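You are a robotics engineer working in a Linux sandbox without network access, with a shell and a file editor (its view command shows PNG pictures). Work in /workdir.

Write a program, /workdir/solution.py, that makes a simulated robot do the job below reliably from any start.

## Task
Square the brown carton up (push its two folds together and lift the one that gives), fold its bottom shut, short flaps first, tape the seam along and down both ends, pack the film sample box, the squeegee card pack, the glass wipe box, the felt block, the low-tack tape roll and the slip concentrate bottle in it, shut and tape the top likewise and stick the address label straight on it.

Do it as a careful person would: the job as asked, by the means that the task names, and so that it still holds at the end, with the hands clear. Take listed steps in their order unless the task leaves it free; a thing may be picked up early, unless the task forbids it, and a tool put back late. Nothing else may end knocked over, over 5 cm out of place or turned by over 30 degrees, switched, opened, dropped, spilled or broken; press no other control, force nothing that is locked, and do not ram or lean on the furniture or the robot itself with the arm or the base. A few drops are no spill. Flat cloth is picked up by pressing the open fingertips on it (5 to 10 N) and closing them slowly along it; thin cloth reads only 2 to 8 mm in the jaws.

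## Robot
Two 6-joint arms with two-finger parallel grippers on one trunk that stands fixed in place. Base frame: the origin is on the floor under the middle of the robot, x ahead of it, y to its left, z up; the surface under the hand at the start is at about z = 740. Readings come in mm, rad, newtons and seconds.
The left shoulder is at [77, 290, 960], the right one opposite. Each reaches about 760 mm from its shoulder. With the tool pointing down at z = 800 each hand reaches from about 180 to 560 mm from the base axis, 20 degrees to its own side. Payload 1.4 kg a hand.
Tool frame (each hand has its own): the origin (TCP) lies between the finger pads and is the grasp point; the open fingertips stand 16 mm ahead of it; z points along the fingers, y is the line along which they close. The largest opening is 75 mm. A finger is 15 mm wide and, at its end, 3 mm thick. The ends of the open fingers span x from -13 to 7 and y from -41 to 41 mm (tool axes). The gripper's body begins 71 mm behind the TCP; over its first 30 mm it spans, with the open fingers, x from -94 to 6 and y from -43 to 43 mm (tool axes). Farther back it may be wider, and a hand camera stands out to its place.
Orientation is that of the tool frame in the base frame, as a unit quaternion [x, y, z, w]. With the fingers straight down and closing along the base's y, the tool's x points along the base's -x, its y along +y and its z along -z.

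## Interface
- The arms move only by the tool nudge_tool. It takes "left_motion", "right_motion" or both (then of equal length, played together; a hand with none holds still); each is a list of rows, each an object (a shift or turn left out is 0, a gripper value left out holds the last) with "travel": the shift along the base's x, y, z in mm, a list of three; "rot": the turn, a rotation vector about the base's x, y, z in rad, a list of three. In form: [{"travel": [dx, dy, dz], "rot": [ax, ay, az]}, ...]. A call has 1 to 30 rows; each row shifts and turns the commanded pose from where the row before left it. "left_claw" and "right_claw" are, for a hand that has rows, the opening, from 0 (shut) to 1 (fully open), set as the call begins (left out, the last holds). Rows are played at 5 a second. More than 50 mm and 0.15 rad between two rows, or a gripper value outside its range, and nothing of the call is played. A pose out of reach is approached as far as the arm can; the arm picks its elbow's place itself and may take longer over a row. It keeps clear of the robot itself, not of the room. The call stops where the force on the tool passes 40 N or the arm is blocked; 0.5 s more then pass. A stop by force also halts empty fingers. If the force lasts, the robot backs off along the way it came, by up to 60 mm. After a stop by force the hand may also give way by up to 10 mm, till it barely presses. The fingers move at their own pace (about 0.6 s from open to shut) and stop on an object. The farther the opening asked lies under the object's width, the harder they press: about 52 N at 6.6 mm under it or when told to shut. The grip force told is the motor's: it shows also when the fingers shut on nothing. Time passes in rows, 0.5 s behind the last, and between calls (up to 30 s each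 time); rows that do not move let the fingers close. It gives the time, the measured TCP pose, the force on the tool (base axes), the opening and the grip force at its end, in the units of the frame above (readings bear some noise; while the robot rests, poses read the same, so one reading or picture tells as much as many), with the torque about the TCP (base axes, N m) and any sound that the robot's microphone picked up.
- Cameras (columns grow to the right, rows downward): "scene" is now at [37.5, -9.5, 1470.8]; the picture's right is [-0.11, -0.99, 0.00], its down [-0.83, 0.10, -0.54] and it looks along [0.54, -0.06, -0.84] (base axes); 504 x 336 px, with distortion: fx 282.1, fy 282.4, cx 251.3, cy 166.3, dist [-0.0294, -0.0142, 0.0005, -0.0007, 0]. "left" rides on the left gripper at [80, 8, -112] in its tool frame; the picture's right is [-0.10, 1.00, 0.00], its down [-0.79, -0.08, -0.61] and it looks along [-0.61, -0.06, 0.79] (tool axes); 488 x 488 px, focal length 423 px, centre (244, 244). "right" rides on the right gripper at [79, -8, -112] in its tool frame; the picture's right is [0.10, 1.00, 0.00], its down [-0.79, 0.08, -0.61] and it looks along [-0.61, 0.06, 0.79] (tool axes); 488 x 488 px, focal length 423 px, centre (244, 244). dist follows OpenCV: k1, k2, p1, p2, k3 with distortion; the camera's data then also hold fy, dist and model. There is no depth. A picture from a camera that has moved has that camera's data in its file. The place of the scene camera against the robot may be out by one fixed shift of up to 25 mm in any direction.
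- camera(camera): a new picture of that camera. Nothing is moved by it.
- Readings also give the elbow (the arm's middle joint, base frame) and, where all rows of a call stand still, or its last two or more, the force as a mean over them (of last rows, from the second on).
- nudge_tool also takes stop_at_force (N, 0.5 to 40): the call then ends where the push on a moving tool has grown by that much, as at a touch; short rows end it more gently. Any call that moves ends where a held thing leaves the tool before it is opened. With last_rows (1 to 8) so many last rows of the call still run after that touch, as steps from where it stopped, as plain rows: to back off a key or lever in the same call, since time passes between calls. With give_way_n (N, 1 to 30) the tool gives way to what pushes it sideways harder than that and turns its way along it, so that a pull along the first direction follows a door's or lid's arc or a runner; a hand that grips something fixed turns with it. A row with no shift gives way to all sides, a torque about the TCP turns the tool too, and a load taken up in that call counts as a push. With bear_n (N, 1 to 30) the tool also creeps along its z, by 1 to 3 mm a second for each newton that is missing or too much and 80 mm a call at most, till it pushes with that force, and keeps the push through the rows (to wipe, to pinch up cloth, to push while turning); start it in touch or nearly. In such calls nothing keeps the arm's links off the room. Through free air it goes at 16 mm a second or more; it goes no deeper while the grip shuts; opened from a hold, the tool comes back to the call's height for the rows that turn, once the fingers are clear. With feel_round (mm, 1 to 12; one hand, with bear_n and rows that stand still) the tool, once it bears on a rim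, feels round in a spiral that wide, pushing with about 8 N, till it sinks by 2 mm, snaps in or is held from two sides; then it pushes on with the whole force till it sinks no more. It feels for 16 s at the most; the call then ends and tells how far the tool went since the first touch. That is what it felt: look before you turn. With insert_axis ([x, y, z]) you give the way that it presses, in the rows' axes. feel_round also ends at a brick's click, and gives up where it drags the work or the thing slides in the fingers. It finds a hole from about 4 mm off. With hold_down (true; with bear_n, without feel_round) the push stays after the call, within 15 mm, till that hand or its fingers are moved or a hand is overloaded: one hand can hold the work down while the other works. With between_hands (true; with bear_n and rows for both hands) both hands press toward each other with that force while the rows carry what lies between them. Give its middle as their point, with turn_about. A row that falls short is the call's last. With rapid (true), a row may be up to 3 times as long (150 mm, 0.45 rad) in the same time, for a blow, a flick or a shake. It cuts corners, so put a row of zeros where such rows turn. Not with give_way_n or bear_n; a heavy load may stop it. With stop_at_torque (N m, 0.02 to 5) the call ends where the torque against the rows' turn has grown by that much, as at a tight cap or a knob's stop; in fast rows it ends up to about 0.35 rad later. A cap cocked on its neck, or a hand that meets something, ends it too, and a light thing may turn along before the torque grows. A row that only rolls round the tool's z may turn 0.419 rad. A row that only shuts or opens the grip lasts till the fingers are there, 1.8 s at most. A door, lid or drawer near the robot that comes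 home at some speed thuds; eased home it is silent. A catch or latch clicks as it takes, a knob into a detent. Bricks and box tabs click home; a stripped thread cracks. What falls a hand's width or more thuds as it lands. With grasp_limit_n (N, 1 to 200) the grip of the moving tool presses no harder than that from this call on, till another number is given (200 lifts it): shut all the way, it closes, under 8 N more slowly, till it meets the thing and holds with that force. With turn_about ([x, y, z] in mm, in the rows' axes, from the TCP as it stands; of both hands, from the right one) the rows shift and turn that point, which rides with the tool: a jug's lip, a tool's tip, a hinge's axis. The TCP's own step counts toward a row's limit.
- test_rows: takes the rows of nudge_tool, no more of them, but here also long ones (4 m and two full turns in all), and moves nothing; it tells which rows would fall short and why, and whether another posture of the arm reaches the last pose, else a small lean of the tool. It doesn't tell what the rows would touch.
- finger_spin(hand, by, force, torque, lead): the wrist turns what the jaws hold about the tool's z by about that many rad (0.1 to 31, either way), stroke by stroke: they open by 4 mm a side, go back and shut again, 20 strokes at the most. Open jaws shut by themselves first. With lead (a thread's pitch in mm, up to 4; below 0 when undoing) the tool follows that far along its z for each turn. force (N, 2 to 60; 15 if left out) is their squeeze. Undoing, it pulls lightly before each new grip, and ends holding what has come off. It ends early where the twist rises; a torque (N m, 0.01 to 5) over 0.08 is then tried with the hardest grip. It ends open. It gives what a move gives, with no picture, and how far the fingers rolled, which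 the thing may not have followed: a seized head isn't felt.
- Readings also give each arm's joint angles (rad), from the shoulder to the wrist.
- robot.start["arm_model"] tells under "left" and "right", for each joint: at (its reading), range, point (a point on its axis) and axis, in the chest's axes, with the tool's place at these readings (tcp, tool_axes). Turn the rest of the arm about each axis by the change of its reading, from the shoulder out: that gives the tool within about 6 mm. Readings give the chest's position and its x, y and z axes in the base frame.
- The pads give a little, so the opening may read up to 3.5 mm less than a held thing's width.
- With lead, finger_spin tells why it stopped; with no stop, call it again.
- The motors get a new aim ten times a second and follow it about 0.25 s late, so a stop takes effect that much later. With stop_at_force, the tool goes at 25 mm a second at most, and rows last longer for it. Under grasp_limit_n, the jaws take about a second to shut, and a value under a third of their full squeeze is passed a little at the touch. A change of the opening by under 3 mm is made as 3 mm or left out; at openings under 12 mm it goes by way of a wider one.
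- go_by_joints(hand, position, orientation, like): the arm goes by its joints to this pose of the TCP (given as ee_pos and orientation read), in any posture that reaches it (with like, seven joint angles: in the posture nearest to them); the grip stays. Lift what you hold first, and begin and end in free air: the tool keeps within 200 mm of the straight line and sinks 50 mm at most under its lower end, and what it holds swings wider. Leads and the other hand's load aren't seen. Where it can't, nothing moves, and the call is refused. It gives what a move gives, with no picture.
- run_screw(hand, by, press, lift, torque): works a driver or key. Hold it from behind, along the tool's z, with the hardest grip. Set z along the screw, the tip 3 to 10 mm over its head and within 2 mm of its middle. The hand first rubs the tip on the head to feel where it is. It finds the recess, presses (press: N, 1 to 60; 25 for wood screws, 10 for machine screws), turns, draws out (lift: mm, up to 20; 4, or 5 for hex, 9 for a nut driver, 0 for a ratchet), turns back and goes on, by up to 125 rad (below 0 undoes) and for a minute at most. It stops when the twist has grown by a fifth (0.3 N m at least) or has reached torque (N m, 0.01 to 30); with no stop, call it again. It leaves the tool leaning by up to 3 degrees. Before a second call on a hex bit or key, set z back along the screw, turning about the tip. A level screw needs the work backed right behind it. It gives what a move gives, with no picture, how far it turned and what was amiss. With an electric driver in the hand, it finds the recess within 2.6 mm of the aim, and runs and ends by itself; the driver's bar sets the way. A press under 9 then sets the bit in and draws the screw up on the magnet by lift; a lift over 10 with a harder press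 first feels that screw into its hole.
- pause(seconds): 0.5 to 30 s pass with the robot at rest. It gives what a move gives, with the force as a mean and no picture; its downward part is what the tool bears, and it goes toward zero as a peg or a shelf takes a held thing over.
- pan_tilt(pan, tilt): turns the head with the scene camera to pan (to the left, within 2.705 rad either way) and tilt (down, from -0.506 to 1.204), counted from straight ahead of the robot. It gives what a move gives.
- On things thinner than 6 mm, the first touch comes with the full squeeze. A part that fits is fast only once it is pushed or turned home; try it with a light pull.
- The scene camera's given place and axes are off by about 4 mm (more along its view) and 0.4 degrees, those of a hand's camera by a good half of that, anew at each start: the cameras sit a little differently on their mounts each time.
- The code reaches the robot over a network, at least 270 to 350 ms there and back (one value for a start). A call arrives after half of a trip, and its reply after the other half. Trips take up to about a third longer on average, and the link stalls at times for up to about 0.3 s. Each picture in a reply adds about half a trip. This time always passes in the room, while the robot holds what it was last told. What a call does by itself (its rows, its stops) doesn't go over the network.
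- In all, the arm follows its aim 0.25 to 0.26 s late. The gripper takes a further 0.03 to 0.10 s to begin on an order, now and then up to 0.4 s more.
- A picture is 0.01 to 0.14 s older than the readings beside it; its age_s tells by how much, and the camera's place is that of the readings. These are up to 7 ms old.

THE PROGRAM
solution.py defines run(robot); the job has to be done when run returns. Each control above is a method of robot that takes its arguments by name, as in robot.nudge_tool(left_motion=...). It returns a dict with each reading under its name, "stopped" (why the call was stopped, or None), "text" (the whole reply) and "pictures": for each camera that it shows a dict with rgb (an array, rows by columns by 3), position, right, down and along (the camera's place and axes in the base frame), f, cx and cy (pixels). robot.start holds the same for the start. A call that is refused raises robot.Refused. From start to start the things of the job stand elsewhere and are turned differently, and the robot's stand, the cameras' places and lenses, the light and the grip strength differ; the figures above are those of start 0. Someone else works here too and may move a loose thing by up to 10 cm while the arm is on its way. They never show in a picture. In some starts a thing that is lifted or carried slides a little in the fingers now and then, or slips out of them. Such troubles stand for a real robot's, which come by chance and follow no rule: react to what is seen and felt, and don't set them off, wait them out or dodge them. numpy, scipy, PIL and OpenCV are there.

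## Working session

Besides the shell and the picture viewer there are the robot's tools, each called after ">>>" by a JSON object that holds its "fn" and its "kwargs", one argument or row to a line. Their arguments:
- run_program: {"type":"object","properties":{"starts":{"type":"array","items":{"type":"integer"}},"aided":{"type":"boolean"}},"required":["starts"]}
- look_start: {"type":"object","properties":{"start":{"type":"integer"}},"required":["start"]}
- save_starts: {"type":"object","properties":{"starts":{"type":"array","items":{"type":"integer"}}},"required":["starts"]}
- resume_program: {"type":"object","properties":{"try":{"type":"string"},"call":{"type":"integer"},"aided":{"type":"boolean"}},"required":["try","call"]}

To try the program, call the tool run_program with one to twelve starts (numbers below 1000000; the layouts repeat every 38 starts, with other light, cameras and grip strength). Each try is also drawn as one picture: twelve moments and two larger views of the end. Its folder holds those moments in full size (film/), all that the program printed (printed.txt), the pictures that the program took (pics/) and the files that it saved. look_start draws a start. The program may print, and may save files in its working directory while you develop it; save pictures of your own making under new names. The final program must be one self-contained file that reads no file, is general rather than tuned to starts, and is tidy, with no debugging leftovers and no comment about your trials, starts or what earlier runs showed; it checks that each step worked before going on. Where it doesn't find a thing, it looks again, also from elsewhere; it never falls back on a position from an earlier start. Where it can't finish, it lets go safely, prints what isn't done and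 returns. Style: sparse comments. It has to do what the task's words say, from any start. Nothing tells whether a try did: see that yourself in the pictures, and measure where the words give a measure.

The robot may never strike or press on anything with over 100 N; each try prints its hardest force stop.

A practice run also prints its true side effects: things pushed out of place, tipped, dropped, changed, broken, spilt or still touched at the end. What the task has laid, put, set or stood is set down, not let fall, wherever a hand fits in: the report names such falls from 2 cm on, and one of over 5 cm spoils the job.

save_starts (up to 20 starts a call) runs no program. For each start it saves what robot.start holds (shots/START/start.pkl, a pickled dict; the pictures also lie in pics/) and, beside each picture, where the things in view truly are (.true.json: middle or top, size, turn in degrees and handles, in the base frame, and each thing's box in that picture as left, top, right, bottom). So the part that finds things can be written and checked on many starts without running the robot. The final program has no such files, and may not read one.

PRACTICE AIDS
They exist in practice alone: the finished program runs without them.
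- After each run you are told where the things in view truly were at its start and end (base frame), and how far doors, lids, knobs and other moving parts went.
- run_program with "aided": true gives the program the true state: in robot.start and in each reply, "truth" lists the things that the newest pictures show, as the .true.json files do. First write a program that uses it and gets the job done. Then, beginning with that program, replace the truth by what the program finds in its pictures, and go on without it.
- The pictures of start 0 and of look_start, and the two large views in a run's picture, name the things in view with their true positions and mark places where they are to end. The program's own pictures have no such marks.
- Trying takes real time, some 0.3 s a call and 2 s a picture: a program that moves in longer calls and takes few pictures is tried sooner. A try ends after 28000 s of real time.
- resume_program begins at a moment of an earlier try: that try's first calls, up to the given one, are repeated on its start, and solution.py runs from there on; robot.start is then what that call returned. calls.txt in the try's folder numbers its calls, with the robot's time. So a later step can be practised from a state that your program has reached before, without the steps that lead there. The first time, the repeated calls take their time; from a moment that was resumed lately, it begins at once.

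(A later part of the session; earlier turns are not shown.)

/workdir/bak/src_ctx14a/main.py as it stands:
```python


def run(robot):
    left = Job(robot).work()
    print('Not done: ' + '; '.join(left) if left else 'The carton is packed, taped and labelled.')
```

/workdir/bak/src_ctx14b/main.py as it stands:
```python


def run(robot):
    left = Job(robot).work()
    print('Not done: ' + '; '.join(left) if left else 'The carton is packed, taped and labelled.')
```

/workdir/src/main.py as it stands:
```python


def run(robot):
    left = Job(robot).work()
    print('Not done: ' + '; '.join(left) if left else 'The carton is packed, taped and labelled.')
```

```bash
cd /workdir; wc -l src/*.py; cat tools/final.sh; ls runs | tail -12
```

```text
    29 src/base0.py
   336 src/bot.py
    89 src/cam.py
   226 src/dev.py
   179 src/find.py
   252 src/fold.py
   139 src/geom.py
   193 src/job.py
   162 src/label.py
     5 src/main.py
   277 src/pack.py
   120 src/plan.py
   129 src/room.py
   186 src/see.py
    81 src/shapes.py
   317 src/sight.py
   170 src/square.py
   290 src/tape.py
    89 src/turn.py
  3269 total
#!/bin/bash
# builds the self-contained program
cd /workdir; cat $(cat src/ORDER) src/main.py | grep -v '#DEV' > solution.py
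python3 -m pyflakes solution.py 2>/dev/null; python3 -c "import ast;ast.parse(open('/workdir/solution.py').read())"; wc -l solution.py
075_start49
075_start50
075_start51
075_start52
075_start53
076_start51
077_start54
077_start55
077_start56
077_start57
077_start59
077_start71
```

```bash
cd /workdir; cat src/job.py src/main.py src/plan.py
```

```text
# ---------------------------------------------------------------- the job

class Job(Looking, Planning, Squaring, Folding, Taping, Turning, Packing, Labelling):
    def __init__(self, robot):
        self.bot = Bot(robot)
        self.scene_error = np.zeros(6)
        self.goods, self.gun_grip = all_goods(), WORK_GRIP
        self.box = self.gun = self.gun_home = self.label = self.bounds = None
        self.taped, self.done, self.doubts = set(), [], []
        self.tried, self.attempt = collections.Counter(), 0

    def retire(self):
        b = self.bot
        away = {h: self.aside(h) for h in SIDES if norm(b.aim(h)[:3, 3] - self.aside(h)[:3, 3]) > 40}
        if away:
            self.together(**away)
            for h in away:
                b.rebase(h)

    def stirred(self, by=7.0):
        """Look whether the carton has been moved."""
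        before = self.box.moved(self.box.pose)
        if not self.survey():
            self.take_stock()
            return True
        if abs(twist(inv(before.pose) @ self.box.pose) * (1, 1, 1, 120, 120, 120)).max() > by:
            return True
        self.box.__dict__.update(before.__dict__)
        self.mind_carton()
        return False

    def begin(self):
        b = self.bot
        b.solids['unknown'] = [block(np.eye(4), (200, -800, 700), (900, 800, 815))]
        b.solids['poster'] = [block(np.eye(4), (600, -450, TABLE), (950, 450, 1010))]
        b.last = b.robot.pan_tilt(pan=0.0, tilt=1.0)
        b.travel(left=self.aside('left'), right=self.aside('right'), claw={'left': 75, 'right': 75})
        view = self.look('scene')
        self.bounds = table_bounds(view)
        b.solids['poster'] = spot_poster(view, self.bounds) or b.solids['poster']
        self.find_flat()
        self.calibrate()
        for name in self.take_stock():
            self.seek(name, vec(450, -400 if name in ('gun', 'label') else 250))
        del b.solids['unknown']

    def upper_end(self):
        return next((end for end in END if END[end] * self.box.pose[2, 2] > 0.7), None)

    def square_up(self):
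        squeezes = itertools.chain((23, 27), itertools.repeat(30))
        for _ in range(12):
            shear = deg(self.box.shear)
            if shear > 79:
                return
            if shear > 26:
                self.set_square(140)
                continue
            if shear < 10 and norm(self.flat_change(self.flat_goal) * (1, 1, 150)) > 20:
                self.flat_goal = self.flat_spot()
            if shear < 10 and norm(self.flat_change(self.flat_goal) * (1, 1, 150)) > 20:
                self.slide_flat(self.flat_goal)
            else:
                self.open_flat(next(squeezes) if shear < 10 else 14)
        raise Trouble('the carton does not stay square')

    def set_up(self, end, spot):
        """Get the carton to stand on a spot with one end up."""
        for _ in range(8):
            if self.upper_end() == end:
                return
            if self.upper_end():
                self.lay_down()
            else:
                self.stand_up(end, spot)
        raise Trouble('could not stand the carton up')

    def bring(self, spot, within=20):
        for _ in range(4):
            change = spot - place_of(self.box.pose)
            change[2] = wrap(change[2], math.pi)
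            if norm(change * (1, 1, 200)) < within:
                return
            self.move_box(shifted(turned(self.box.pose, EZ, change[2]), (*change[:2], 0)))

    def shut(self, end):
        """Fold the short flaps, then the long ones, so far that they stay in that order."""
        box = self.box
        for _ in range(14):
            self.inspect()
            self.ck('shut ' + end) #DEV
            angle = {wall: deg(box.flaps[wall, end]) for wall in RIM}
            braced = self.taped or max(angle[wall] for wall in SHORT) > 35
            self.bring(self.tape_spot, 35 if braced else 90)
            near, far = sorted(SHORT, key=lambda w: -box.crease(w, end)[1, 3])
            first, second = sorted(LONG, key=lambda w: box.crease(w, end)[0, 3])
            if min(angle[first], angle[second]) > 35:
                return
            if angle[first] < 35 and angle[far] < 35:
                self.fold_short(far, end, 2)
            elif angle[first] < 35 and angle[far] < 72:
                self.break_crease(far, end, 30 if end == 'top' else 36, 22, 15)
            elif angle[first] < 35 and angle[near] < 35:
                self.fold_short(near, end, 5)
            else:
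                self.fold_long(end, near, first, second)
        raise Trouble('the %s flaps do not stay folded' % end)

    def seal(self, end):
        if not self.attempt or self.tape_shown(end)[0] <= 0.4:
            self.shut(end)
        self.bring(self.tape_spot, 25)
        self.take_gun()
        self.ck('gun ' + end) #DEV
        self.tape(end)
        self.lay_gun(self.gun, self.gun_grip)
        along, down = self.tape_shown(end)
        if along < 0.9 or down < 25:
            raise Trouble('the tape does not lie along the whole seam and down the end')
        self.taped.add(end)
        self.mind_carton()

    def steps(self):
        yield 'look round', self.begin
        yield 'plan the work', self.choose_spots
        yield 'make room', self.clear_table
        yield 'square the carton up', self.square_up
        yield 'stand it bottom up', lambda: self.set_up('bottom', self.tape_spot)
        yield 'fold and tape the bottom', lambda: self.seal('bottom')
        yield 'turn it over', lambda: self.set_up('top', self.pack_spot)
        for good in self.goods:
            yield good.name, lambda good=good: self.pack(good)
        yield 'move it to be taped', lambda: self.bring(self.tape_spot)
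        yield 'fold and tape the top', lambda: self.seal('top')
        yield 'put the tape gun back', self.return_gun
        yield 'address label', self.put_label
        yield 'clear the hands', self.retire

    def back_off(self, h):
        b, T = self.bot, self.bot.aim(h)
        outward = unit((T[:3, 3] - self.box.pose[:3, 3]) * (1, 1, 0)) if self.box else -EX
        ways = [shifted(T, up * EZ - back * T[:3, 2] + out * outward) for up, back, out in ((45, 25, 0), (60, 0, 0), (15, 50, 0), (25, 0, 45), (0, 0, 0))]
        b.move(**{h: max(ways, key=lambda U: b.merit(h, [U]) + b.merit(h, [blend(T, U, 0.3)]))}, speed=70)

    def hands_off(self):
        """Stop pushing, back off a little and set down whatever is held."""
        b = self.bot
        with contextlib.suppress(Trouble):
            b.move(**{h: b.at(h) if b.merit(h, [b.at(h)]) > -100 else b.aim(h) for h in SIDES}, press={h: np.zeros(3) for h in SIDES}, least=4)
        for h, arm in b.arm.items():
            arm.contact = TIP
            with contextlib.suppress(Trouble):
                self.back_off(h)
            if arm.taken:
                T, opening = arm.taken
                with contextlib.suppress(Trouble):
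                    b.travel(**{h: shifted(T, 40 * EZ)}, speed=160)
                with contextlib.suppress(Trouble):
                    b.move(**{h: [shifted(T, 40 * EZ), T]}, speed=50)
                arm.release()
                b.move(claw={h: opening}, rest=2)
                self.back_off(h)

    def recover(self):
        self.hands_off()
        self.take_stock() if self.done else self.retire()

    def work(self):
        """Do the steps in turn, each in several attempts if need be; gives the names of those not done."""
        for name, step in self.steps():
            if name in self.done: continue #DEV
            for self.attempt in range(6):
                try:
                    if self.attempt:
                        self.recover()
                    step()
                except Exception as why:
                    print('%s: %s' % (name, why))
                    self.troubled(name, why, self.attempt) #DEV
                else:
                    self.done.append(name)
                    self.tried.clear()
                    self.ck(name) #DEV
                    break
            if name not in self.done:
                    self.hands_off()
                    self.retire()
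                break
            if name == self.until: break #DEV
        return [name for name, _ in self.steps() if name not in self.done]


def run(robot):
    left = Job(robot).work()
    print('Not done: ' + '; '.join(left) if left else 'The carton is packed, taped and labelled.')


# ---------------------------------------------------------------- laying out the work

def standing(x, y, yaw, end):
    """The square carton on the table with one end up; with the top up its bottom is shut."""
    box = Carton(level(x, y, yaw) @ pose(R=rot(EY, math.pi * (end == 'bottom'))), math.pi / 2)
    box.flaps.update({(wall, 'bottom'): math.pi / 2 * (end == 'top') for wall in RIM})
    return box.settled()


def lazy_best(rough, exact):
    """The best of (bound, item) options by a costly score that never exceeds the bound."""
    best = (-1e3, None)
    for bound, item in sorted(rough, key=lambda o: -o[0])[:60]:
        if bound > best[0]:
            best = max(best, (exact(bound, item), item), key=rating)
    return best


class Planning:
    @contextlib.contextmanager
    def supposing(self, box, without=(), gun=False):
        """Plan as if the carton stood elsewhere and the named things were gone, or the gun in the hand."""
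        b, arm = self.bot, self.bot.arm['right']
        kept = self.box, b.solids, arm.holds
        self.box, arm.holds = box, gun_balls(WORK_GRIP) if gun else arm.holds
        b.solids = {**{name: group for name, group in b.solids.items() if name not in without}, 'carton': box.solids()}
        try:
            yield
        finally:
            self.box, b.solids, arm.holds = kept

    def on_table(self, points):
        return min((points[:, :2] - np.maximum(self.bounds[0], (200, -900))).min(), (self.bounds[1] - points[:, :2]).min()) - 10

    def standing_room(self, box, overhang):
        points = beads(box.solids(), 50)[:, :3]
        fixed = [solid for name in ('poster', 'feeder') for solid in self.bot.solids.get(name, [])]
        return min(distances(points, fixed).min() - 25, self.on_table(points) + overhang, 25)

    def choose_spots(self):
        """Choose where the carton is to stand for folding and taping, and where for packing."""
        b, loose = self.bot, ['gun'] + [good.name for good in self.goods]

        def toll(spot):
            return 0.07 * norm((spot - (425, -85, rad(138))) * (1, 1, 250))

        def roughly(spot):
            with self.supposing(standing(*spot, 'top'), loose, gun=True):
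                room = b.merit('right', self.tape_path(self.seam('top')), skip=['arm', 'carton'], opening=22)
                return min(room, self.standing_room(self.box, 40), 18) - toll(spot), spot

        def thoroughly(bound, spot):
            with self.supposing(standing(*spot, 'top'), loose, gun=True):
                S = self.seam('top')
                room = min(max(way[0] for way in self.side_hold(S)) + 8, b.merit('left', [self.seam_hold(S, 80)], skip=['arm', 'carton']))
            with self.supposing(standing(*spot, 'top'), loose):
                for wall in SHORT if room > -10 else []:
                    room = min(room, max(way[0] for way in self.soles(wall, 'top', SIDES, [0])) + 14)
            return min(bound, room - toll(spot))
        spots = [vec(x, y, rad(a)) for x in range(405, 526, 20) for y in range(-145, 40, 20) for a in (126, 132, 138, 144, 151)]
        self.tape_spot, = self.choose([lazy_best(map(roughly, spots), thoroughly)], 'tape the carton here', -15)

        def packing():
            for bearing in np.radians(range(-44, -14, 3)):
                spot = vec(60 + 413 * math.cos(bearing), 300 + 413 * math.sin(bearing), bearing + math.pi)
                yield self.standing_room(standing(*spot, 'top'), 75) - 0.3 * abs(deg(bearing) + 39), spot
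        self.pack_spot, = self.choose(packing(), 'pack the carton here', -15)
        self.flat_goal = self.flat_spot(loose[1:])
        print('   spots', self.flat_goal * (1, 1, 57.3), self.tape_spot * (1, 1, 57.3), self.pack_spot * (1, 1, 57.3)) #DEV

    def work_zone(self):
        """Balls that fill the room which the carton and the hands have yet to sweep."""
        boxes, stations, balls = [standing(*self.pack_spot, 'top')], [self.tape_spot], []
        if self.box.shear < rad(70):
            here, F = place_of(self.box.pose), self.ground(lying(*self.flat_goal).pose)
            boxes += [lying(*(here + t * self.flat_change(self.flat_goal))) for t in np.linspace(0, 1, 5)] + [lying_on(F, a) for a in (90, 140)]
            stations.append(F[:3, 3])
            for h, T in (('left', prop(8, 25)), ('left', prop(8, 40)), ('left', shifted(prop(8, 40), (-35, 0, 12))), ('right', raiser(16, 2))):
                hand = hand_balls(h, 0)
                balls.append(np.c_[apply(F @ T, hand[:, :3]), hand[:, 3]])
        if 'top' not in self.done and self.upper_end() != 'top':
            boxes += [standing(*(self.tape_spot + t * (self.pack_spot - self.tape_spot)), 'top') for t in (0.3, 0.6)]
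            balls.append([(*spot[:2], TABLE + 50, 160) for spot in np.linspace(stations[0], stations[-1], 4)])
        return np.concatenate(balls + [beads(box.solids(), 30) for box in boxes])

    def off_work(self, solids):
        return (distances(self.zone[:, :3], solids) - self.zone[:, 3]).min() - 12

    def within_reach(self, good):
        """Whether the left hand could get at a good with the carton standing ready to be packed."""
        with self.supposing(standing(*self.pack_spot, 'top'), [other.name for other in self.goods]):
            return self.best_grip(good)[0] > -4 or any(way[0] > -1 for way in self.drags(good))

    def clear_table(self):
        """Move those goods aside that lie in the carton's way, or that the left hand could not get at later."""
        failed, fine = collections.Counter(), set()
        for _ in range(24):
            self.zone, amiss = self.work_zone(), []
            for good in self.waiting():
                if failed[good.name] < 3 and good.pose.tobytes() not in fine:
                    if self.off_work([good.solid()]) > 0 and self.within_reach(good):
                        fine.add(good.pose.tobytes())
                    else:
                        amiss.append((min(self.best_grip(good)[0], 0) + 0.02 * good.pose[1, 3] - 100 * failed[good.name], good))
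            if not amiss:
                return
            good = max(amiss, key=rating)[1]
            print('   clearing', good.name, good.pose[:2, 3]) #DEV
            try:
                if failed[good.name] == 1:
                    self.drag(good, aside=True)
                else:
                    self.shift_good(good, 15)
            except Trouble as why:
                print('   clearing failed:', why) #DEV
                self.hands_off()
                self.take_stock()
                failed[good.name] += 1
```

```bash
cd /workdir; cat src/tape.py
```

```text
# ---------------------------------------------------------------- taping

ROLL, ROLLER, ROLLER_RADIUS, HUB_RADIUS = vec(38, 9, 0), vec(142, -50, -1), 12.0, 38.0
GUN_LEVEL = TABLE + 29
GUN_SOLIDS = [((-16, -45, -29), (92, 63, 29)), ((-153, -30, -15), (-16, -8, 15)), ((85, -63, -29), (154, -15, 25))]
GUN_BALLS = np.array([(38 + 30 * math.cos(a), 9 + 30 * math.sin(a), 0, 30) for a in np.arange(6) * math.pi / 3]
                     + [(x, -19, 0, 17) for x in (-140, -110, -80, -50, -25)]
                     + [(x, y, z, 15) for x, y in ((140, -48), (112, -42), (85, -40)) for z in (-14, 12)])
FIRST_GRIP = pose((-68, -19, -6), facing(-EZ, -EX))
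WORK_GRIP = pose((-50, -19, -6), facing(-EZ, EX))
END_ROLL, TAIL, LEAN_IN, LEAN_OUT = LENGTH / 2 + BOARD + ROLLER_RADIUS, 51.0, -20.0, 44.0


def gun_at(S, s, z, lean):
    """The gun with its roller's axis at (s, z) over the seam S and its handle leant forward by lean."""
    x, y = vec(-math.sin(lean), 0, -math.cos(lean)), vec(-math.cos(lean), 0, math.sin(lean))
    return S @ pointed((s, 0, z), np.column_stack([x, y, np.cross(x, y)]), ROLLER)


def gun_balls(grip):
    return np.c_[apply(inv(grip), GUN_BALLS[:, :3]), GUN_BALLS[:, 3]]


def gun_solids(G):
    return [block(G, *corners) for corners in GUN_SOLIDS]


def fit_hub(view, gun, spread):
    """The numbers x for which the pose gun(x) puts the rim of the red hub where the holding hand's camera shows it."""
    tape = ndimage.binary_opening(view.coloured(31, 13, 0.25)[:300] > 0.5, np.ones((9, 3)))
    columns = np.arange(20, 340, 5)
    rows = tape[:, columns].argmax(0)
    rays = view.rays(np.c_[columns, rows - 0.5][rows > 8])

    def off(x):
        G = inv(gun(x))
        eye, d = apply(G, view.pose[:3, 3]), rays @ G[:3, :3].T
        return np.r_[(np.linalg.norm((eye + d * (24 - eye[2]) / d[:, 2:] - ROLL)[:, :2], axis=1) - HUB_RADIUS) / 0.3, x / spread]
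    x = least_squares(off, np.zeros(len(spread)), loss='soft_l1', x_scale=spread).x
    return x * ((abs(off(x)[:len(rays)]) < 2).sum() > 20)


class Taping:
    def gun_lies(self, G):
        self.gun, self.bot.solids['gun'] = G, gun_solids(G)

    def find_gun(self):
        before = place_of(self.gun)
        x = self.confirm('right', 'gun', lambda x: gun_shape(level(*x, GUN_LEVEL)), gun_colours, before, (6, 6, 0.05))
        if x is not None:
            self.gun_lies(level(*x, GUN_LEVEL))
        return x is not None and norm((x - before) * (1, 1, 100)) < 20

    def gun_merit(self, G, grip):
        return self.bot.merit('right', [G @ grip, shifted(G @ grip, 60 * EZ)], skip=['arm', 'gun', 'table'], opening=60)

    def see_grip(self, *spread):
        """Correct how the gun sits in the fingers: shifted along the tool's axes, and pivoted between the pads."""
        def grip(x):
            return self.gun_grip @ small((*x[:3], 0, x[3], 0))
        hand = self.bot.at('right')
        x = fit_hub(self.look('right'), lambda x: hand @ inv(grip(x)), vec(*spread))
        print('   grip v%d' % self.shots, x * (1, 1, 1, 57.3)) #DEV
        self.gun_grip = grip(x)

    def grip_gun(self, grip):
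        """Take the gun by its handle; False if it was not where it should be."""
        b, arm = self.bot, self.bot.arm['right']
        self.alone('right', shifted(self.gun @ grip, 60 * EZ), claw={'right': 60})
        b.settle('right')
        if not self.find_gun():
            return False
        b.move(right=shifted(self.gun @ grip, 30 * EZ), speed=80)
        b.move(right=self.gun @ grip, speed=80)
        b.settle('right', within=2, tries=1)
        b.move(claw={'right': 0}, rest=3)
        self.note('gun gripped w%.1f' % b.width('right')) #DEV
        self.gun_grip = WORK_GRIP
        if grip is WORK_GRIP:
            self.see_grip(8, 2, 5, 1e-3)
        if abs(b.width('right') - 21.5) > 3 or norm(b.error('right')) > 10 or norm((self.gun_grip - WORK_GRIP)[:3, 3]) > 14:
            self.gun_lies(shifted(self.gun, self.gun[:3, 0] * (WORK_GRIP - self.gun_grip)[0, 3]))
            b.move(claw={'right': 60}, rest=2)
            b.move(right=shifted(self.gun @ grip, 60 * EZ))
            return False
        arm.grasp(4.3, apply(inv(grip), (20, 0, 0)), gun_balls(grip), 60)
        self.gun_home = self.gun if self.gun_home is None else self.gun_home
        del b.solids['gun']
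        b.move(right=shifted(self.gun @ grip, 45 * EZ), speed=60)
        return True

    def lay_gun(self, G, grip):
        b, arm = self.bot, self.bot.arm['right']
        b.travel(right=shifted(G @ grip, 45 * EZ), speed=160)
        b.move(right=shifted(G @ grip, 22 * EZ), speed=80)
        b.settle('right', within=2.5, tries=1)
        b.move(right=G @ grip, speed=40)
        arm.release()
        b.move(right=G @ grip, rest=1)
        b.move(claw={'right': 60}, rest=2)
        b.move(right=shifted(G @ grip, 60 * EZ), speed=120)
        self.gun_lies(G)

    def gun_spots(self):
        """Places near the gun's own from which it can be taken the other way round."""
        others = [s for name, group in self.bot.solids.items() if name != 'gun' for s in group]
        for turn, dx, dy in itertools.product(range(35, 96, 10), (-80, -50, -20, 10), (-90, -60, -30, 0, 30)):
            G = shifted(turned(self.gun_home, EZ, rad(turn), apply(self.gun_home, ROLL)), (dx, dy, 0))
            points = beads(gun_solids(G), 25)[:, :3]
            room = min(distances(points, others).min() - 25, self.on_table(points) + 15, self.off_work(gun_solids(G)), 20)
            if room > -5:
                yield min(room, self.gun_merit(G, FIRST_GRIP), self.gun_merit(G, WORK_GRIP)) - 0.03 * (turn + norm((dx + 50, dy + 30))), turn, dx, dy, G

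    def take_gun(self):
        """Get the gun into the hand ready for taping, turning it on the table first if need be."""
        for _ in range(8):
            if self.gun_merit(self.gun, WORK_GRIP) > 0:
                if self.grip_gun(WORK_GRIP):
                    return
            elif self.grip_gun(FIRST_GRIP):
                self.lay_gun(self.choose(self.gun_spots(), 'turn the tape gun', -8)[-1], FIRST_GRIP)
        raise Trouble('could not take the tape gun')

    def return_gun(self):
        for _ in range(5):
            if abs(twist(inv(self.gun_home) @ self.gun) * (1, 1, 1, 150, 150, 150)).max() < 15:
                return
            grip = max((FIRST_GRIP, WORK_GRIP), key=lambda g: min(self.gun_merit(G, g) for G in (self.gun, self.gun_home)))
            if self.grip_gun(grip):
                self.lay_gun(self.gun_home, grip)
                self.find_gun()
        raise Trouble('could not put the tape gun back')

    def seam(self, end):
        """Frame on the shut flaps: x along the seam from right to left, z up."""
        B = self.box.pose
        x = unit(B[:3, 0] * (1, 1, 0))
        x = x * np.sign(x @ (-0.4, 1, 0))
        return pose(apply(B, (0, 0, END[end] * (RIM['front'] + BOARD))), np.column_stack([x, np.cross(EZ, x), EZ]))

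    def tape_path(self, S):
        marks = ((-165, -40, LEAN_IN), (-END_ROLL, -TAIL, LEAN_IN), (-END_ROLL, 0, LEAN_IN), (0, 12, 0),
                 (105, 12, LEAN_OUT - 12), (END_ROLL, 10, LEAN_OUT), (END_ROLL, -TAIL, LEAN_OUT), (END_ROLL + 30, -TAIL, LEAN_OUT - 20))
        return [gun_at(S, s, z, rad(lean)) @ self.gun_grip for s, z, lean in marks]

    def seam_hold(self, S, z, y=0.0):
        return S @ pointed((55, y, z), leaning(math.pi, rad(40), math.pi))

    def side_hold(self, S):
        """Where the left hand can bear on the carton while the gun goes down the far end; a pad's corner could dig into the board."""
        b, left = self.bot, self.bot.arm['left']
        postures = np.array([b.posture('right', T) for T in self.tape_path(S)[4:]])
        gun, bare = (b.arm['right'].balls(postures, 22, skip) for skip in ([], ['load']))
        for s, heading, lean, roll in itertools.product((-60, -30, 0, 30, 60), (105, 120, 135, 150), (40, 55), (180, 120)):
            T = S @ pointed((s, -50, 0), leaning(rad(heading), rad(lean), rad(roll)))
            score = b.merit('left', [shifted(T, 12 * EZ), shifted(T, 45 * EZ)], skip=['arm', 'carton'], opening=0)
            if score > 0:
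                q = b.posture('left', T)
                leading = q - torques('left', q, apply(T, TIP), 16 * EZ) / STIFFNESS
                score = min(score, ball_gaps(gun, left.balls(q, 0)).min() - 10, ball_gaps(bare, left.balls(leading, 0)).min() - 58)
            yield min(score, 25 if roll == 180 else 8) - 0.02 * abs(s), s, heading, lean, roll, T

    def roll_to(self, S, s, z, lean, force, speed=35.0, pull=0.0):
        """Run the roller to a place, bearing on the carton with a force given in the seam's axes and pulling tape along."""
        b = self.bot
        goal, push = gun_at(S, s, z, rad(lean)) @ self.gun_grip, S[:3, :3] @ (force + pull * EX)
        stop = b.move(right=goal, press={'right': push}, speed=speed, spin=0.35, least=3)
        miss = self.roller(S) - (s, 0, z)
        free = np.asarray(force) == 0
        if abs(miss).max() > 9: print('  miss', miss.round()) #DEV
        if stop or (abs(miss) > np.where(free, 28, 17)).any():
            raise Trouble('the roller has left its track')
        if abs(miss[free]).max() > 3:
            b.move(right=shifted(goal, -S[:3, :3] @ np.clip(miss * free, -12, 12)), speed=30)
        self.rep(S, (s, z)) #DEV

    def roller(self, S):
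        return apply(inv(S) @ self.bot.at('right') @ inv(self.gun_grip), ROLLER)

    def glide(self, S, lean, *places, speed=30.0):
        self.bot.move(right=[gun_at(S, s, z, rad(lean)) @ self.gun_grip for s, z in places], speed=speed)

    def tape_shown(self, end):
        """With the hands away, the share of the seam that the tape's deep colour covers, and how far it goes down the left end."""
        self.retire()
        box, view = self.box, self.look('scene')
        closed = box.moved(box.pose, flaps={(wall, end): math.pi / 2 for wall in RIM})
        _, found, closed = self.match(view, closed, False, 40)
        with self.supposing(closed):
            S = self.seam(end)

        def taped(points):
            return sample(view.coloured(31, 10, 0.64), view.project(apply(S, points))) > 0.6
        along = taped([(s, y, 0) for s in range(-100, 101, 5) for y in (-7, 7)]).mean() * found
        down = 7 + 2 * np.argmin([*taped([(LENGTH / 2 + BOARD, 0, -z) for z in range(8, 80, 2)]), False])
        print('   tape shown v%d' % self.shots, found, along, down) #DEV
        if along > 0.4:
            box.__dict__.update(closed.__dict__)
            self.mind_carton()
        return along, down

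    def listen(self):
        """Check by ear that tape has come off the roll since last time, and is still whole."""
        heard, self.bot.heard = self.bot.heard, ''
        if 'rip' not in heard or 'snap' in heard:
            raise Trouble('the tape has not taken')

    def tape(self, end):
        """Hold the flaps shut with the left hand and run the tape up the right end, along the seam and down the left end."""
        b, box = self.bot, self.box
        S = self.seam(end)
        edges = [apply(inv(S) @ box.crease(wall, end, box.flaps[wall, end]), (0, 0, FLAP))[1] for wall in LONG]
        middle, span = np.mean(edges), np.clip(np.ptp(edges) + 28, 64, 75)
        self.together(right=self.tape_path(S)[0], left=self.seam_hold(S, 80, middle), claw={'left': span}, speed=180)
        if self.stirred():
            raise Trouble('the carton has been moved')
        self.see_grip(1.5, 0.5, 0.5, 0.1)
        b.arm['right'].contact = apply(inv(self.gun_grip), ROLLER)
        b.settle('left')
        b.move(left=self.seam_hold(S, 38, middle), speed=60)
        b.move(left=self.seam_hold(S, 20, middle / 2), press={'left': -10 * EZ}, speed=30)
        stop = b.move(left=self.seam_hold(S, 0), press={'left': -16 * EZ}, claw={'left': 26}, speed=18)
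        self.note('seam held') #DEV
        box.flaps.update({(wall, end): math.pi / 2 for wall in RIM})
        if stop or b.error('left')[2] > 16 or not self.survey():
            raise Trouble('the flaps do not close')
        self.ck('held') #DEV
        S = self.tape_up(self.seam(end))
        self.tape_along(S)
        self.tape_down(S)

    def tape_up(self, S):
        """Start the tape on the right end; gives the seam's frame as the wall was felt to be."""
        b = self.bot
        self.glide(S, LEAN_IN, (-END_ROLL - 14, -TAIL), speed=60)
        b.settle('right')
        self.roll_to(S, -END_ROLL, -TAIL, LEAN_IN, (0, 0, 0), speed=20)
        self.roll_to(S, -END_ROLL, -TAIL, LEAN_IN, (5.5, 0, 0))
        self.roll_to(S, -END_ROLL, -30, LEAN_IN, (5.5, 0, 0), speed=25)
        b.heard = ''
        S = S @ pose((self.roller(S)[0] + END_ROLL, 0, 0))
        self.roll_to(S, -END_ROLL, -9, LEAN_IN, (4.5, 0, 0), speed=15)
        self.roll_to(S, -END_ROLL, -9, LEAN_IN, (0, 0, 0))
        self.listen()
        return S

    def tape_along(self, S):
        b = self.bot
        self.glide(S, LEAN_IN, (-END_ROLL - 3, 8), (-119, 17))
        self.roll_to(S, -103, 15, LEAN_IN, (0, 0, 0), speed=20)
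        self.roll_to(S, -102, 12, LEAN_IN, (0, 0, -5))
        self.roll_to(S, -85, 12, LEAN_IN + 3, (0, 0, -6), speed=20)
        self.roll_to(S, -45, 12, -8, (0, 0, -7), pull=1.0)
        self.roll_to(S, 8, 12, 0, (0, 0, -9), pull=1.0)
        self.listen()
        b.move(press={'left': np.zeros(3)}, least=3)
        b.move(left=shifted(b.aim('left'), S[:3, :3] @ (30, 0, 50)), speed=80)
        b.travel(left=self.aside('left'), claw={'left': 0})
        self.roll_to(S, 60, 12, 18, (0, 0, -7), pull=1.0)
        self.roll_to(S, 102, 12, LEAN_OUT - 12, (0, 0, -5.5), speed=25)
        self.listen()

    def tape_down(self, S):
        b = self.bot
        *_, roll, hold = self.choose(self.side_hold(S), 'hold the carton', -5)
        steep = next((a for a in (52, 48) if b.arm['right'].joints(gun_at(S, END_ROLL, -36, rad(a)) @ self.gun_grip)[1] > 0.03), LEAN_OUT)
        b.travel(left=shifted(hold, 45 * EZ))
        b.move(left=hold, speed=50)
        b.move(press={'left': -(17 if roll == 180 else 11) * EZ}, least=4)
        self.ck('side') #DEV
        self.roll_to(S, 103, 12, LEAN_OUT - 12, (0, 0, 0))
        self.glide(S, LEAN_OUT, (121, 15), (END_ROLL + 4, 6))
        self.roll_to(S, END_ROLL + 2, -10, steep, (0, 0, 0), speed=20)
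        self.roll_to(S, END_ROLL, -10, steep, (-4.5, 0, 0))
        self.roll_to(S, END_ROLL, -36, steep, (-5, 0, 0), speed=25)
        self.listen()
        self.roll_to(S, END_ROLL, -TAIL, (steep + LEAN_OUT) / 2, (-5, 0, 0), speed=25)
        b.heard = ''
        self.ck('down') #DEV
        for lean in (36, 29, 22, 15):
            self.roll_to(S, END_ROLL + 0.4 * (LEAN_OUT - lean), -TAIL, lean, (-3, 0, 0))
            if 'snap' in b.heard:
                break
        self.roll_to(S, END_ROLL + 25, -TAIL, lean, (0, 0, 0))
        b.move(press={'left': np.zeros(3)}, least=3)
        b.move(left=shifted(b.aim('left'), 50 * EZ), right=gun_at(S, END_ROLL + 40, -TAIL + 30, rad(lean)) @ self.gun_grip, speed=60)
        b.arm['right'].contact = TIP
        b.travel(left=self.aside('left'))
```

```bash
cd /workdir; tools/final.sh; cp solution.py bak/final_ctx15a.py
```

```text
2954 solution.py
```

>>> {"fn": "run_program", "kwargs": {
  "starts": [60,61]
}}

```text
start 60: the program ran to its end; ended at 1021 s after 523 calls; force stops 1, the hardest at 40 N; side effects: none; picture: runs/078_start60/film.png
truly, at the start (base frame, mm): film sample box middle [627.0, 58.0, 758.0], turned 6.0 degrees; brown carton inside top [450.0, -115.0, 818.0], turned -90.0 degrees; squeegee card pack middle [572.0, 213.0, 749.0], turned 7.0 degrees; glass wipe box middle [663.0, -108.0, 754.0], turned -106.0 degrees; felt block middle [665.0, 152.0, 752.0], turned 67.0 degrees; low-tack tape roll middle [411.0, 200.0, 749.0], turned -113.0 degrees; slip concentrate bottle middle [557.0, 289.0, 775.0], turned 52.0 degrees; brown carton front bottom flap middle [406.0, -115.0, 742.0], turned to 0.0 degrees (shut 90.0, open 0.0); brown carton left bottom flap middle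 [410.0, -80.0, 748.0], turned to 0.0 degrees (shut 90.0, open 0.0); brown carton back bottom flap middle [406.0, -265.0, 751.0], turned to 0.0 degrees (shut 90.0, open 0.0); brown carton left wall middle [495.0, -80.0, 748.0], turned to 2.0 degrees (shut 90.0, open 0.0); brown carton back wall middle [495.0, -265.0, 751.0], turned to 178.0 degrees (shut 90.0, open 0.0); brown carton left top flap middle [580.0, -80.0, 748.0], turned to 0.0 degrees (shut 90.0, open 0.0); brown carton front top flap middle [584.0, -115.0, 742.0], turned to 0.0 degrees (shut 90.0, open 0.0); brown carton back top flap middle [584.0, -265.0, 751.0], turned to 0.0 degrees (shut 90.0, open 0.0)
truly, at the end (base frame, mm): brown carton middle [446.0, 146.0, 792.0], turned -32.0 degrees; film sample box middle [417.0, 283.0, 758.0], turned -4.0 degrees; brown carton inside top [405.0, 81.0, 748.0], turned -32.0 degrees; squeegee card pack middle [572.0, 213.0, 749.0], turned 7.0 degrees; glass wipe box middle [558.0, 366.0, 754.0], turned -83.0 degrees; felt block middle [665.0, 152.0, 752.0], turned 67.0 degrees; low-tack tape roll middle [433.0, 405.0, 749.0], turned -84.0 degrees; slip concentrate bottle middle [557.0, 289.0, 775.0], turned 52.0 degrees; address label middle [680.0, -435.0, 815.0], turned -90.0 degrees; red tape gun middle [450.0, -565.0, 769.0], turned 36.0 degrees; brown carton left top flap middle [310.0, 140.0, 877.0], turned to 0.8 degrees (shut 90.0, open 0.0); brown carton left wall middle [310.0, 141.0, 792.0], turned to 89.9 degrees (shut 90.0, open 0.0); brown carton front top flap middle [447.0, 147.0, 881.0], turned to -2.9 degrees (shut 90.0, open 0.0)
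truly, parts that move: brown carton front bottom flap turns from 90 (shut) to 0 (open) degrees: 0 at the start, 0 to 90.4 on the way, 90.1 at the end; brown carton left bottom flap turns from 90 (shut) to 0 (open) degrees: 0 at the start, -0.6 to 109.4 on the way, 89.8 at the end; brown carton back bottom flap turns from 90 (shut) to 0 (open) degrees: 0 at the start, -17.3 to 90.3 on the way, 90.1 at the end; brown carton left wall turns from 90 (shut) to 0 (open) degrees: 2 at the start, 2 to 135 on the way, 89.9 at the end; brown carton back wall turns from 90 (shut) to 0 (open) degrees: 178 at the start, 45 to 178 on the way, 90.2 at the end; brown carton left top flap turns from 90 (shut) to 0 (open) degrees: 0 at the start, 0 to 5.1 on the way, 0.8 at the end; brown carton front top flap turns from 90 (shut) to 0 (open) degrees: 0 at the start, -15.3 to 2.2 on the way, -2.9 at the end; brown carton back top flap turns from 90 (shut) to 0 (open) degrees: 0 at the start, 0 to 3.3 on the way, 1.2 at the end
glass wipe box: found no way to put the glass wipe box down
glass wipe box: found no way to put the glass wipe box down
glass wipe box: found no way to put the glass wipe box down
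glass wipe box: found no way to put the glass wipe box down
glass wipe box: found no way to put the glass wipe box down
glass wipe box: found no way to put the glass wipe box down
Not done: glass wipe box; low-tack tape roll; squeegee card pack; film sample box; felt block; slip concentrate bottle; move it to be taped; fold and tape the top; put the tape gun back; address label; clear the hands

start 61: the program ran to its end; ended at 1640 s after 800 calls; force stops 0; side effects: none; picture: runs/078_start61/film.png
truly, at the start (base frame, mm): brown carton middle [395.0, 85.0, 742.0], turned -90.0 degrees; film sample box middle [587.0, 285.0, 758.0], turned 112.0 degrees; brown carton inside top [350.0, 85.0, 818.0], turned -90.0 degrees; squeegee card pack middle [589.0, 17.0, 749.0], turned -62.0 degrees; glass wipe box middle [575.0, 173.0, 754.0], turned 180.0 degrees; felt block middle [374.0, 363.0, 752.0], turned -144.0 degrees; low-tack tape roll middle [271.0, 461.0, 749.0], turned 54.0 degrees; slip concentrate bottle middle [468.0, 440.0, 775.0], turned -131.0 degrees; address label middle [580.0, -235.0, 815.0], turned -90.0 degrees; red tape gun middle [419.0, -346.0, 769.0], turned 2.0 degrees; brown carton left bottom flap middle [310.0, 120.0, 748.0], turned to 0.0 degrees (shut 90.0, open 0.0); brown carton left wall middle [395.0, 120.0, 748.0], turned to 2.0 degrees (shut 90.0, open 0.0); brown carton front bottom flap middle [306.0, 85.0, 742.0], turned to 0.0 degrees (shut 90.0, open 0.0); brown carton left top flap middle [480.0, 120.0, 748.0], turned to 0.0 degrees (shut 90.0, open 0.0); brown carton right wall middle [395.0, -100.0, 744.0], turned to 2.0 degrees (shut 90.0, open 0.0); brown carton back bottom flap middle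 [306.0, -65.0, 751.0], turned to 0.0 degrees (shut 90.0, open 0.0)
truly, at the end (base frame, mm): brown carton middle [425.0, 64.0, 792.0], turned -18.0 degrees; address label middle [396.0, -42.0, 845.0], turned -108.0 degrees; red tape gun middle [420.0, -349.0, 769.0], turned 2.0 degrees
truly, parts that move: brown carton left bottom flap turns from 90 (shut) to 0 (open) degrees: 0 at the start, -1.6 to 104.2 on the way, 89.7 at the end; brown carton left wall turns from 90 (shut) to 0 (open) degrees: 2 at the start, 2 to 135 on the way, 90.5 at the end; brown carton front bottom flap turns from 90 (shut) to 0 (open) degrees: 0 at the start, 0 to 90.9 on the way, 90 at the end; brown carton left top flap turns from 90 (shut) to 0 (open) degrees: 0 at the start, -1.3 to 94.5 on the way, 89.9 at the end; brown carton right wall turns from 90 (shut) to 0 (open) degrees: 2 at the start, 2 to 92.1 on the way, 90.5 at the end; brown carton back bottom flap turns from 90 (shut) to 0 (open) degrees: 0 at the start, -16.6 to 90.3 on the way, 90 at the end; brown carton front top flap turns from 90 (shut) to 0 (open) degrees: 0 at the start, -13.6 to 90.3 on the way, 90.2 at the end; brown carton back wall turns from 90 (shut) to 0 (open) degrees: 178 at the start, 45 to 178 on the way, 89.5 at the end
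The carton is packed, taped and labelled.
```

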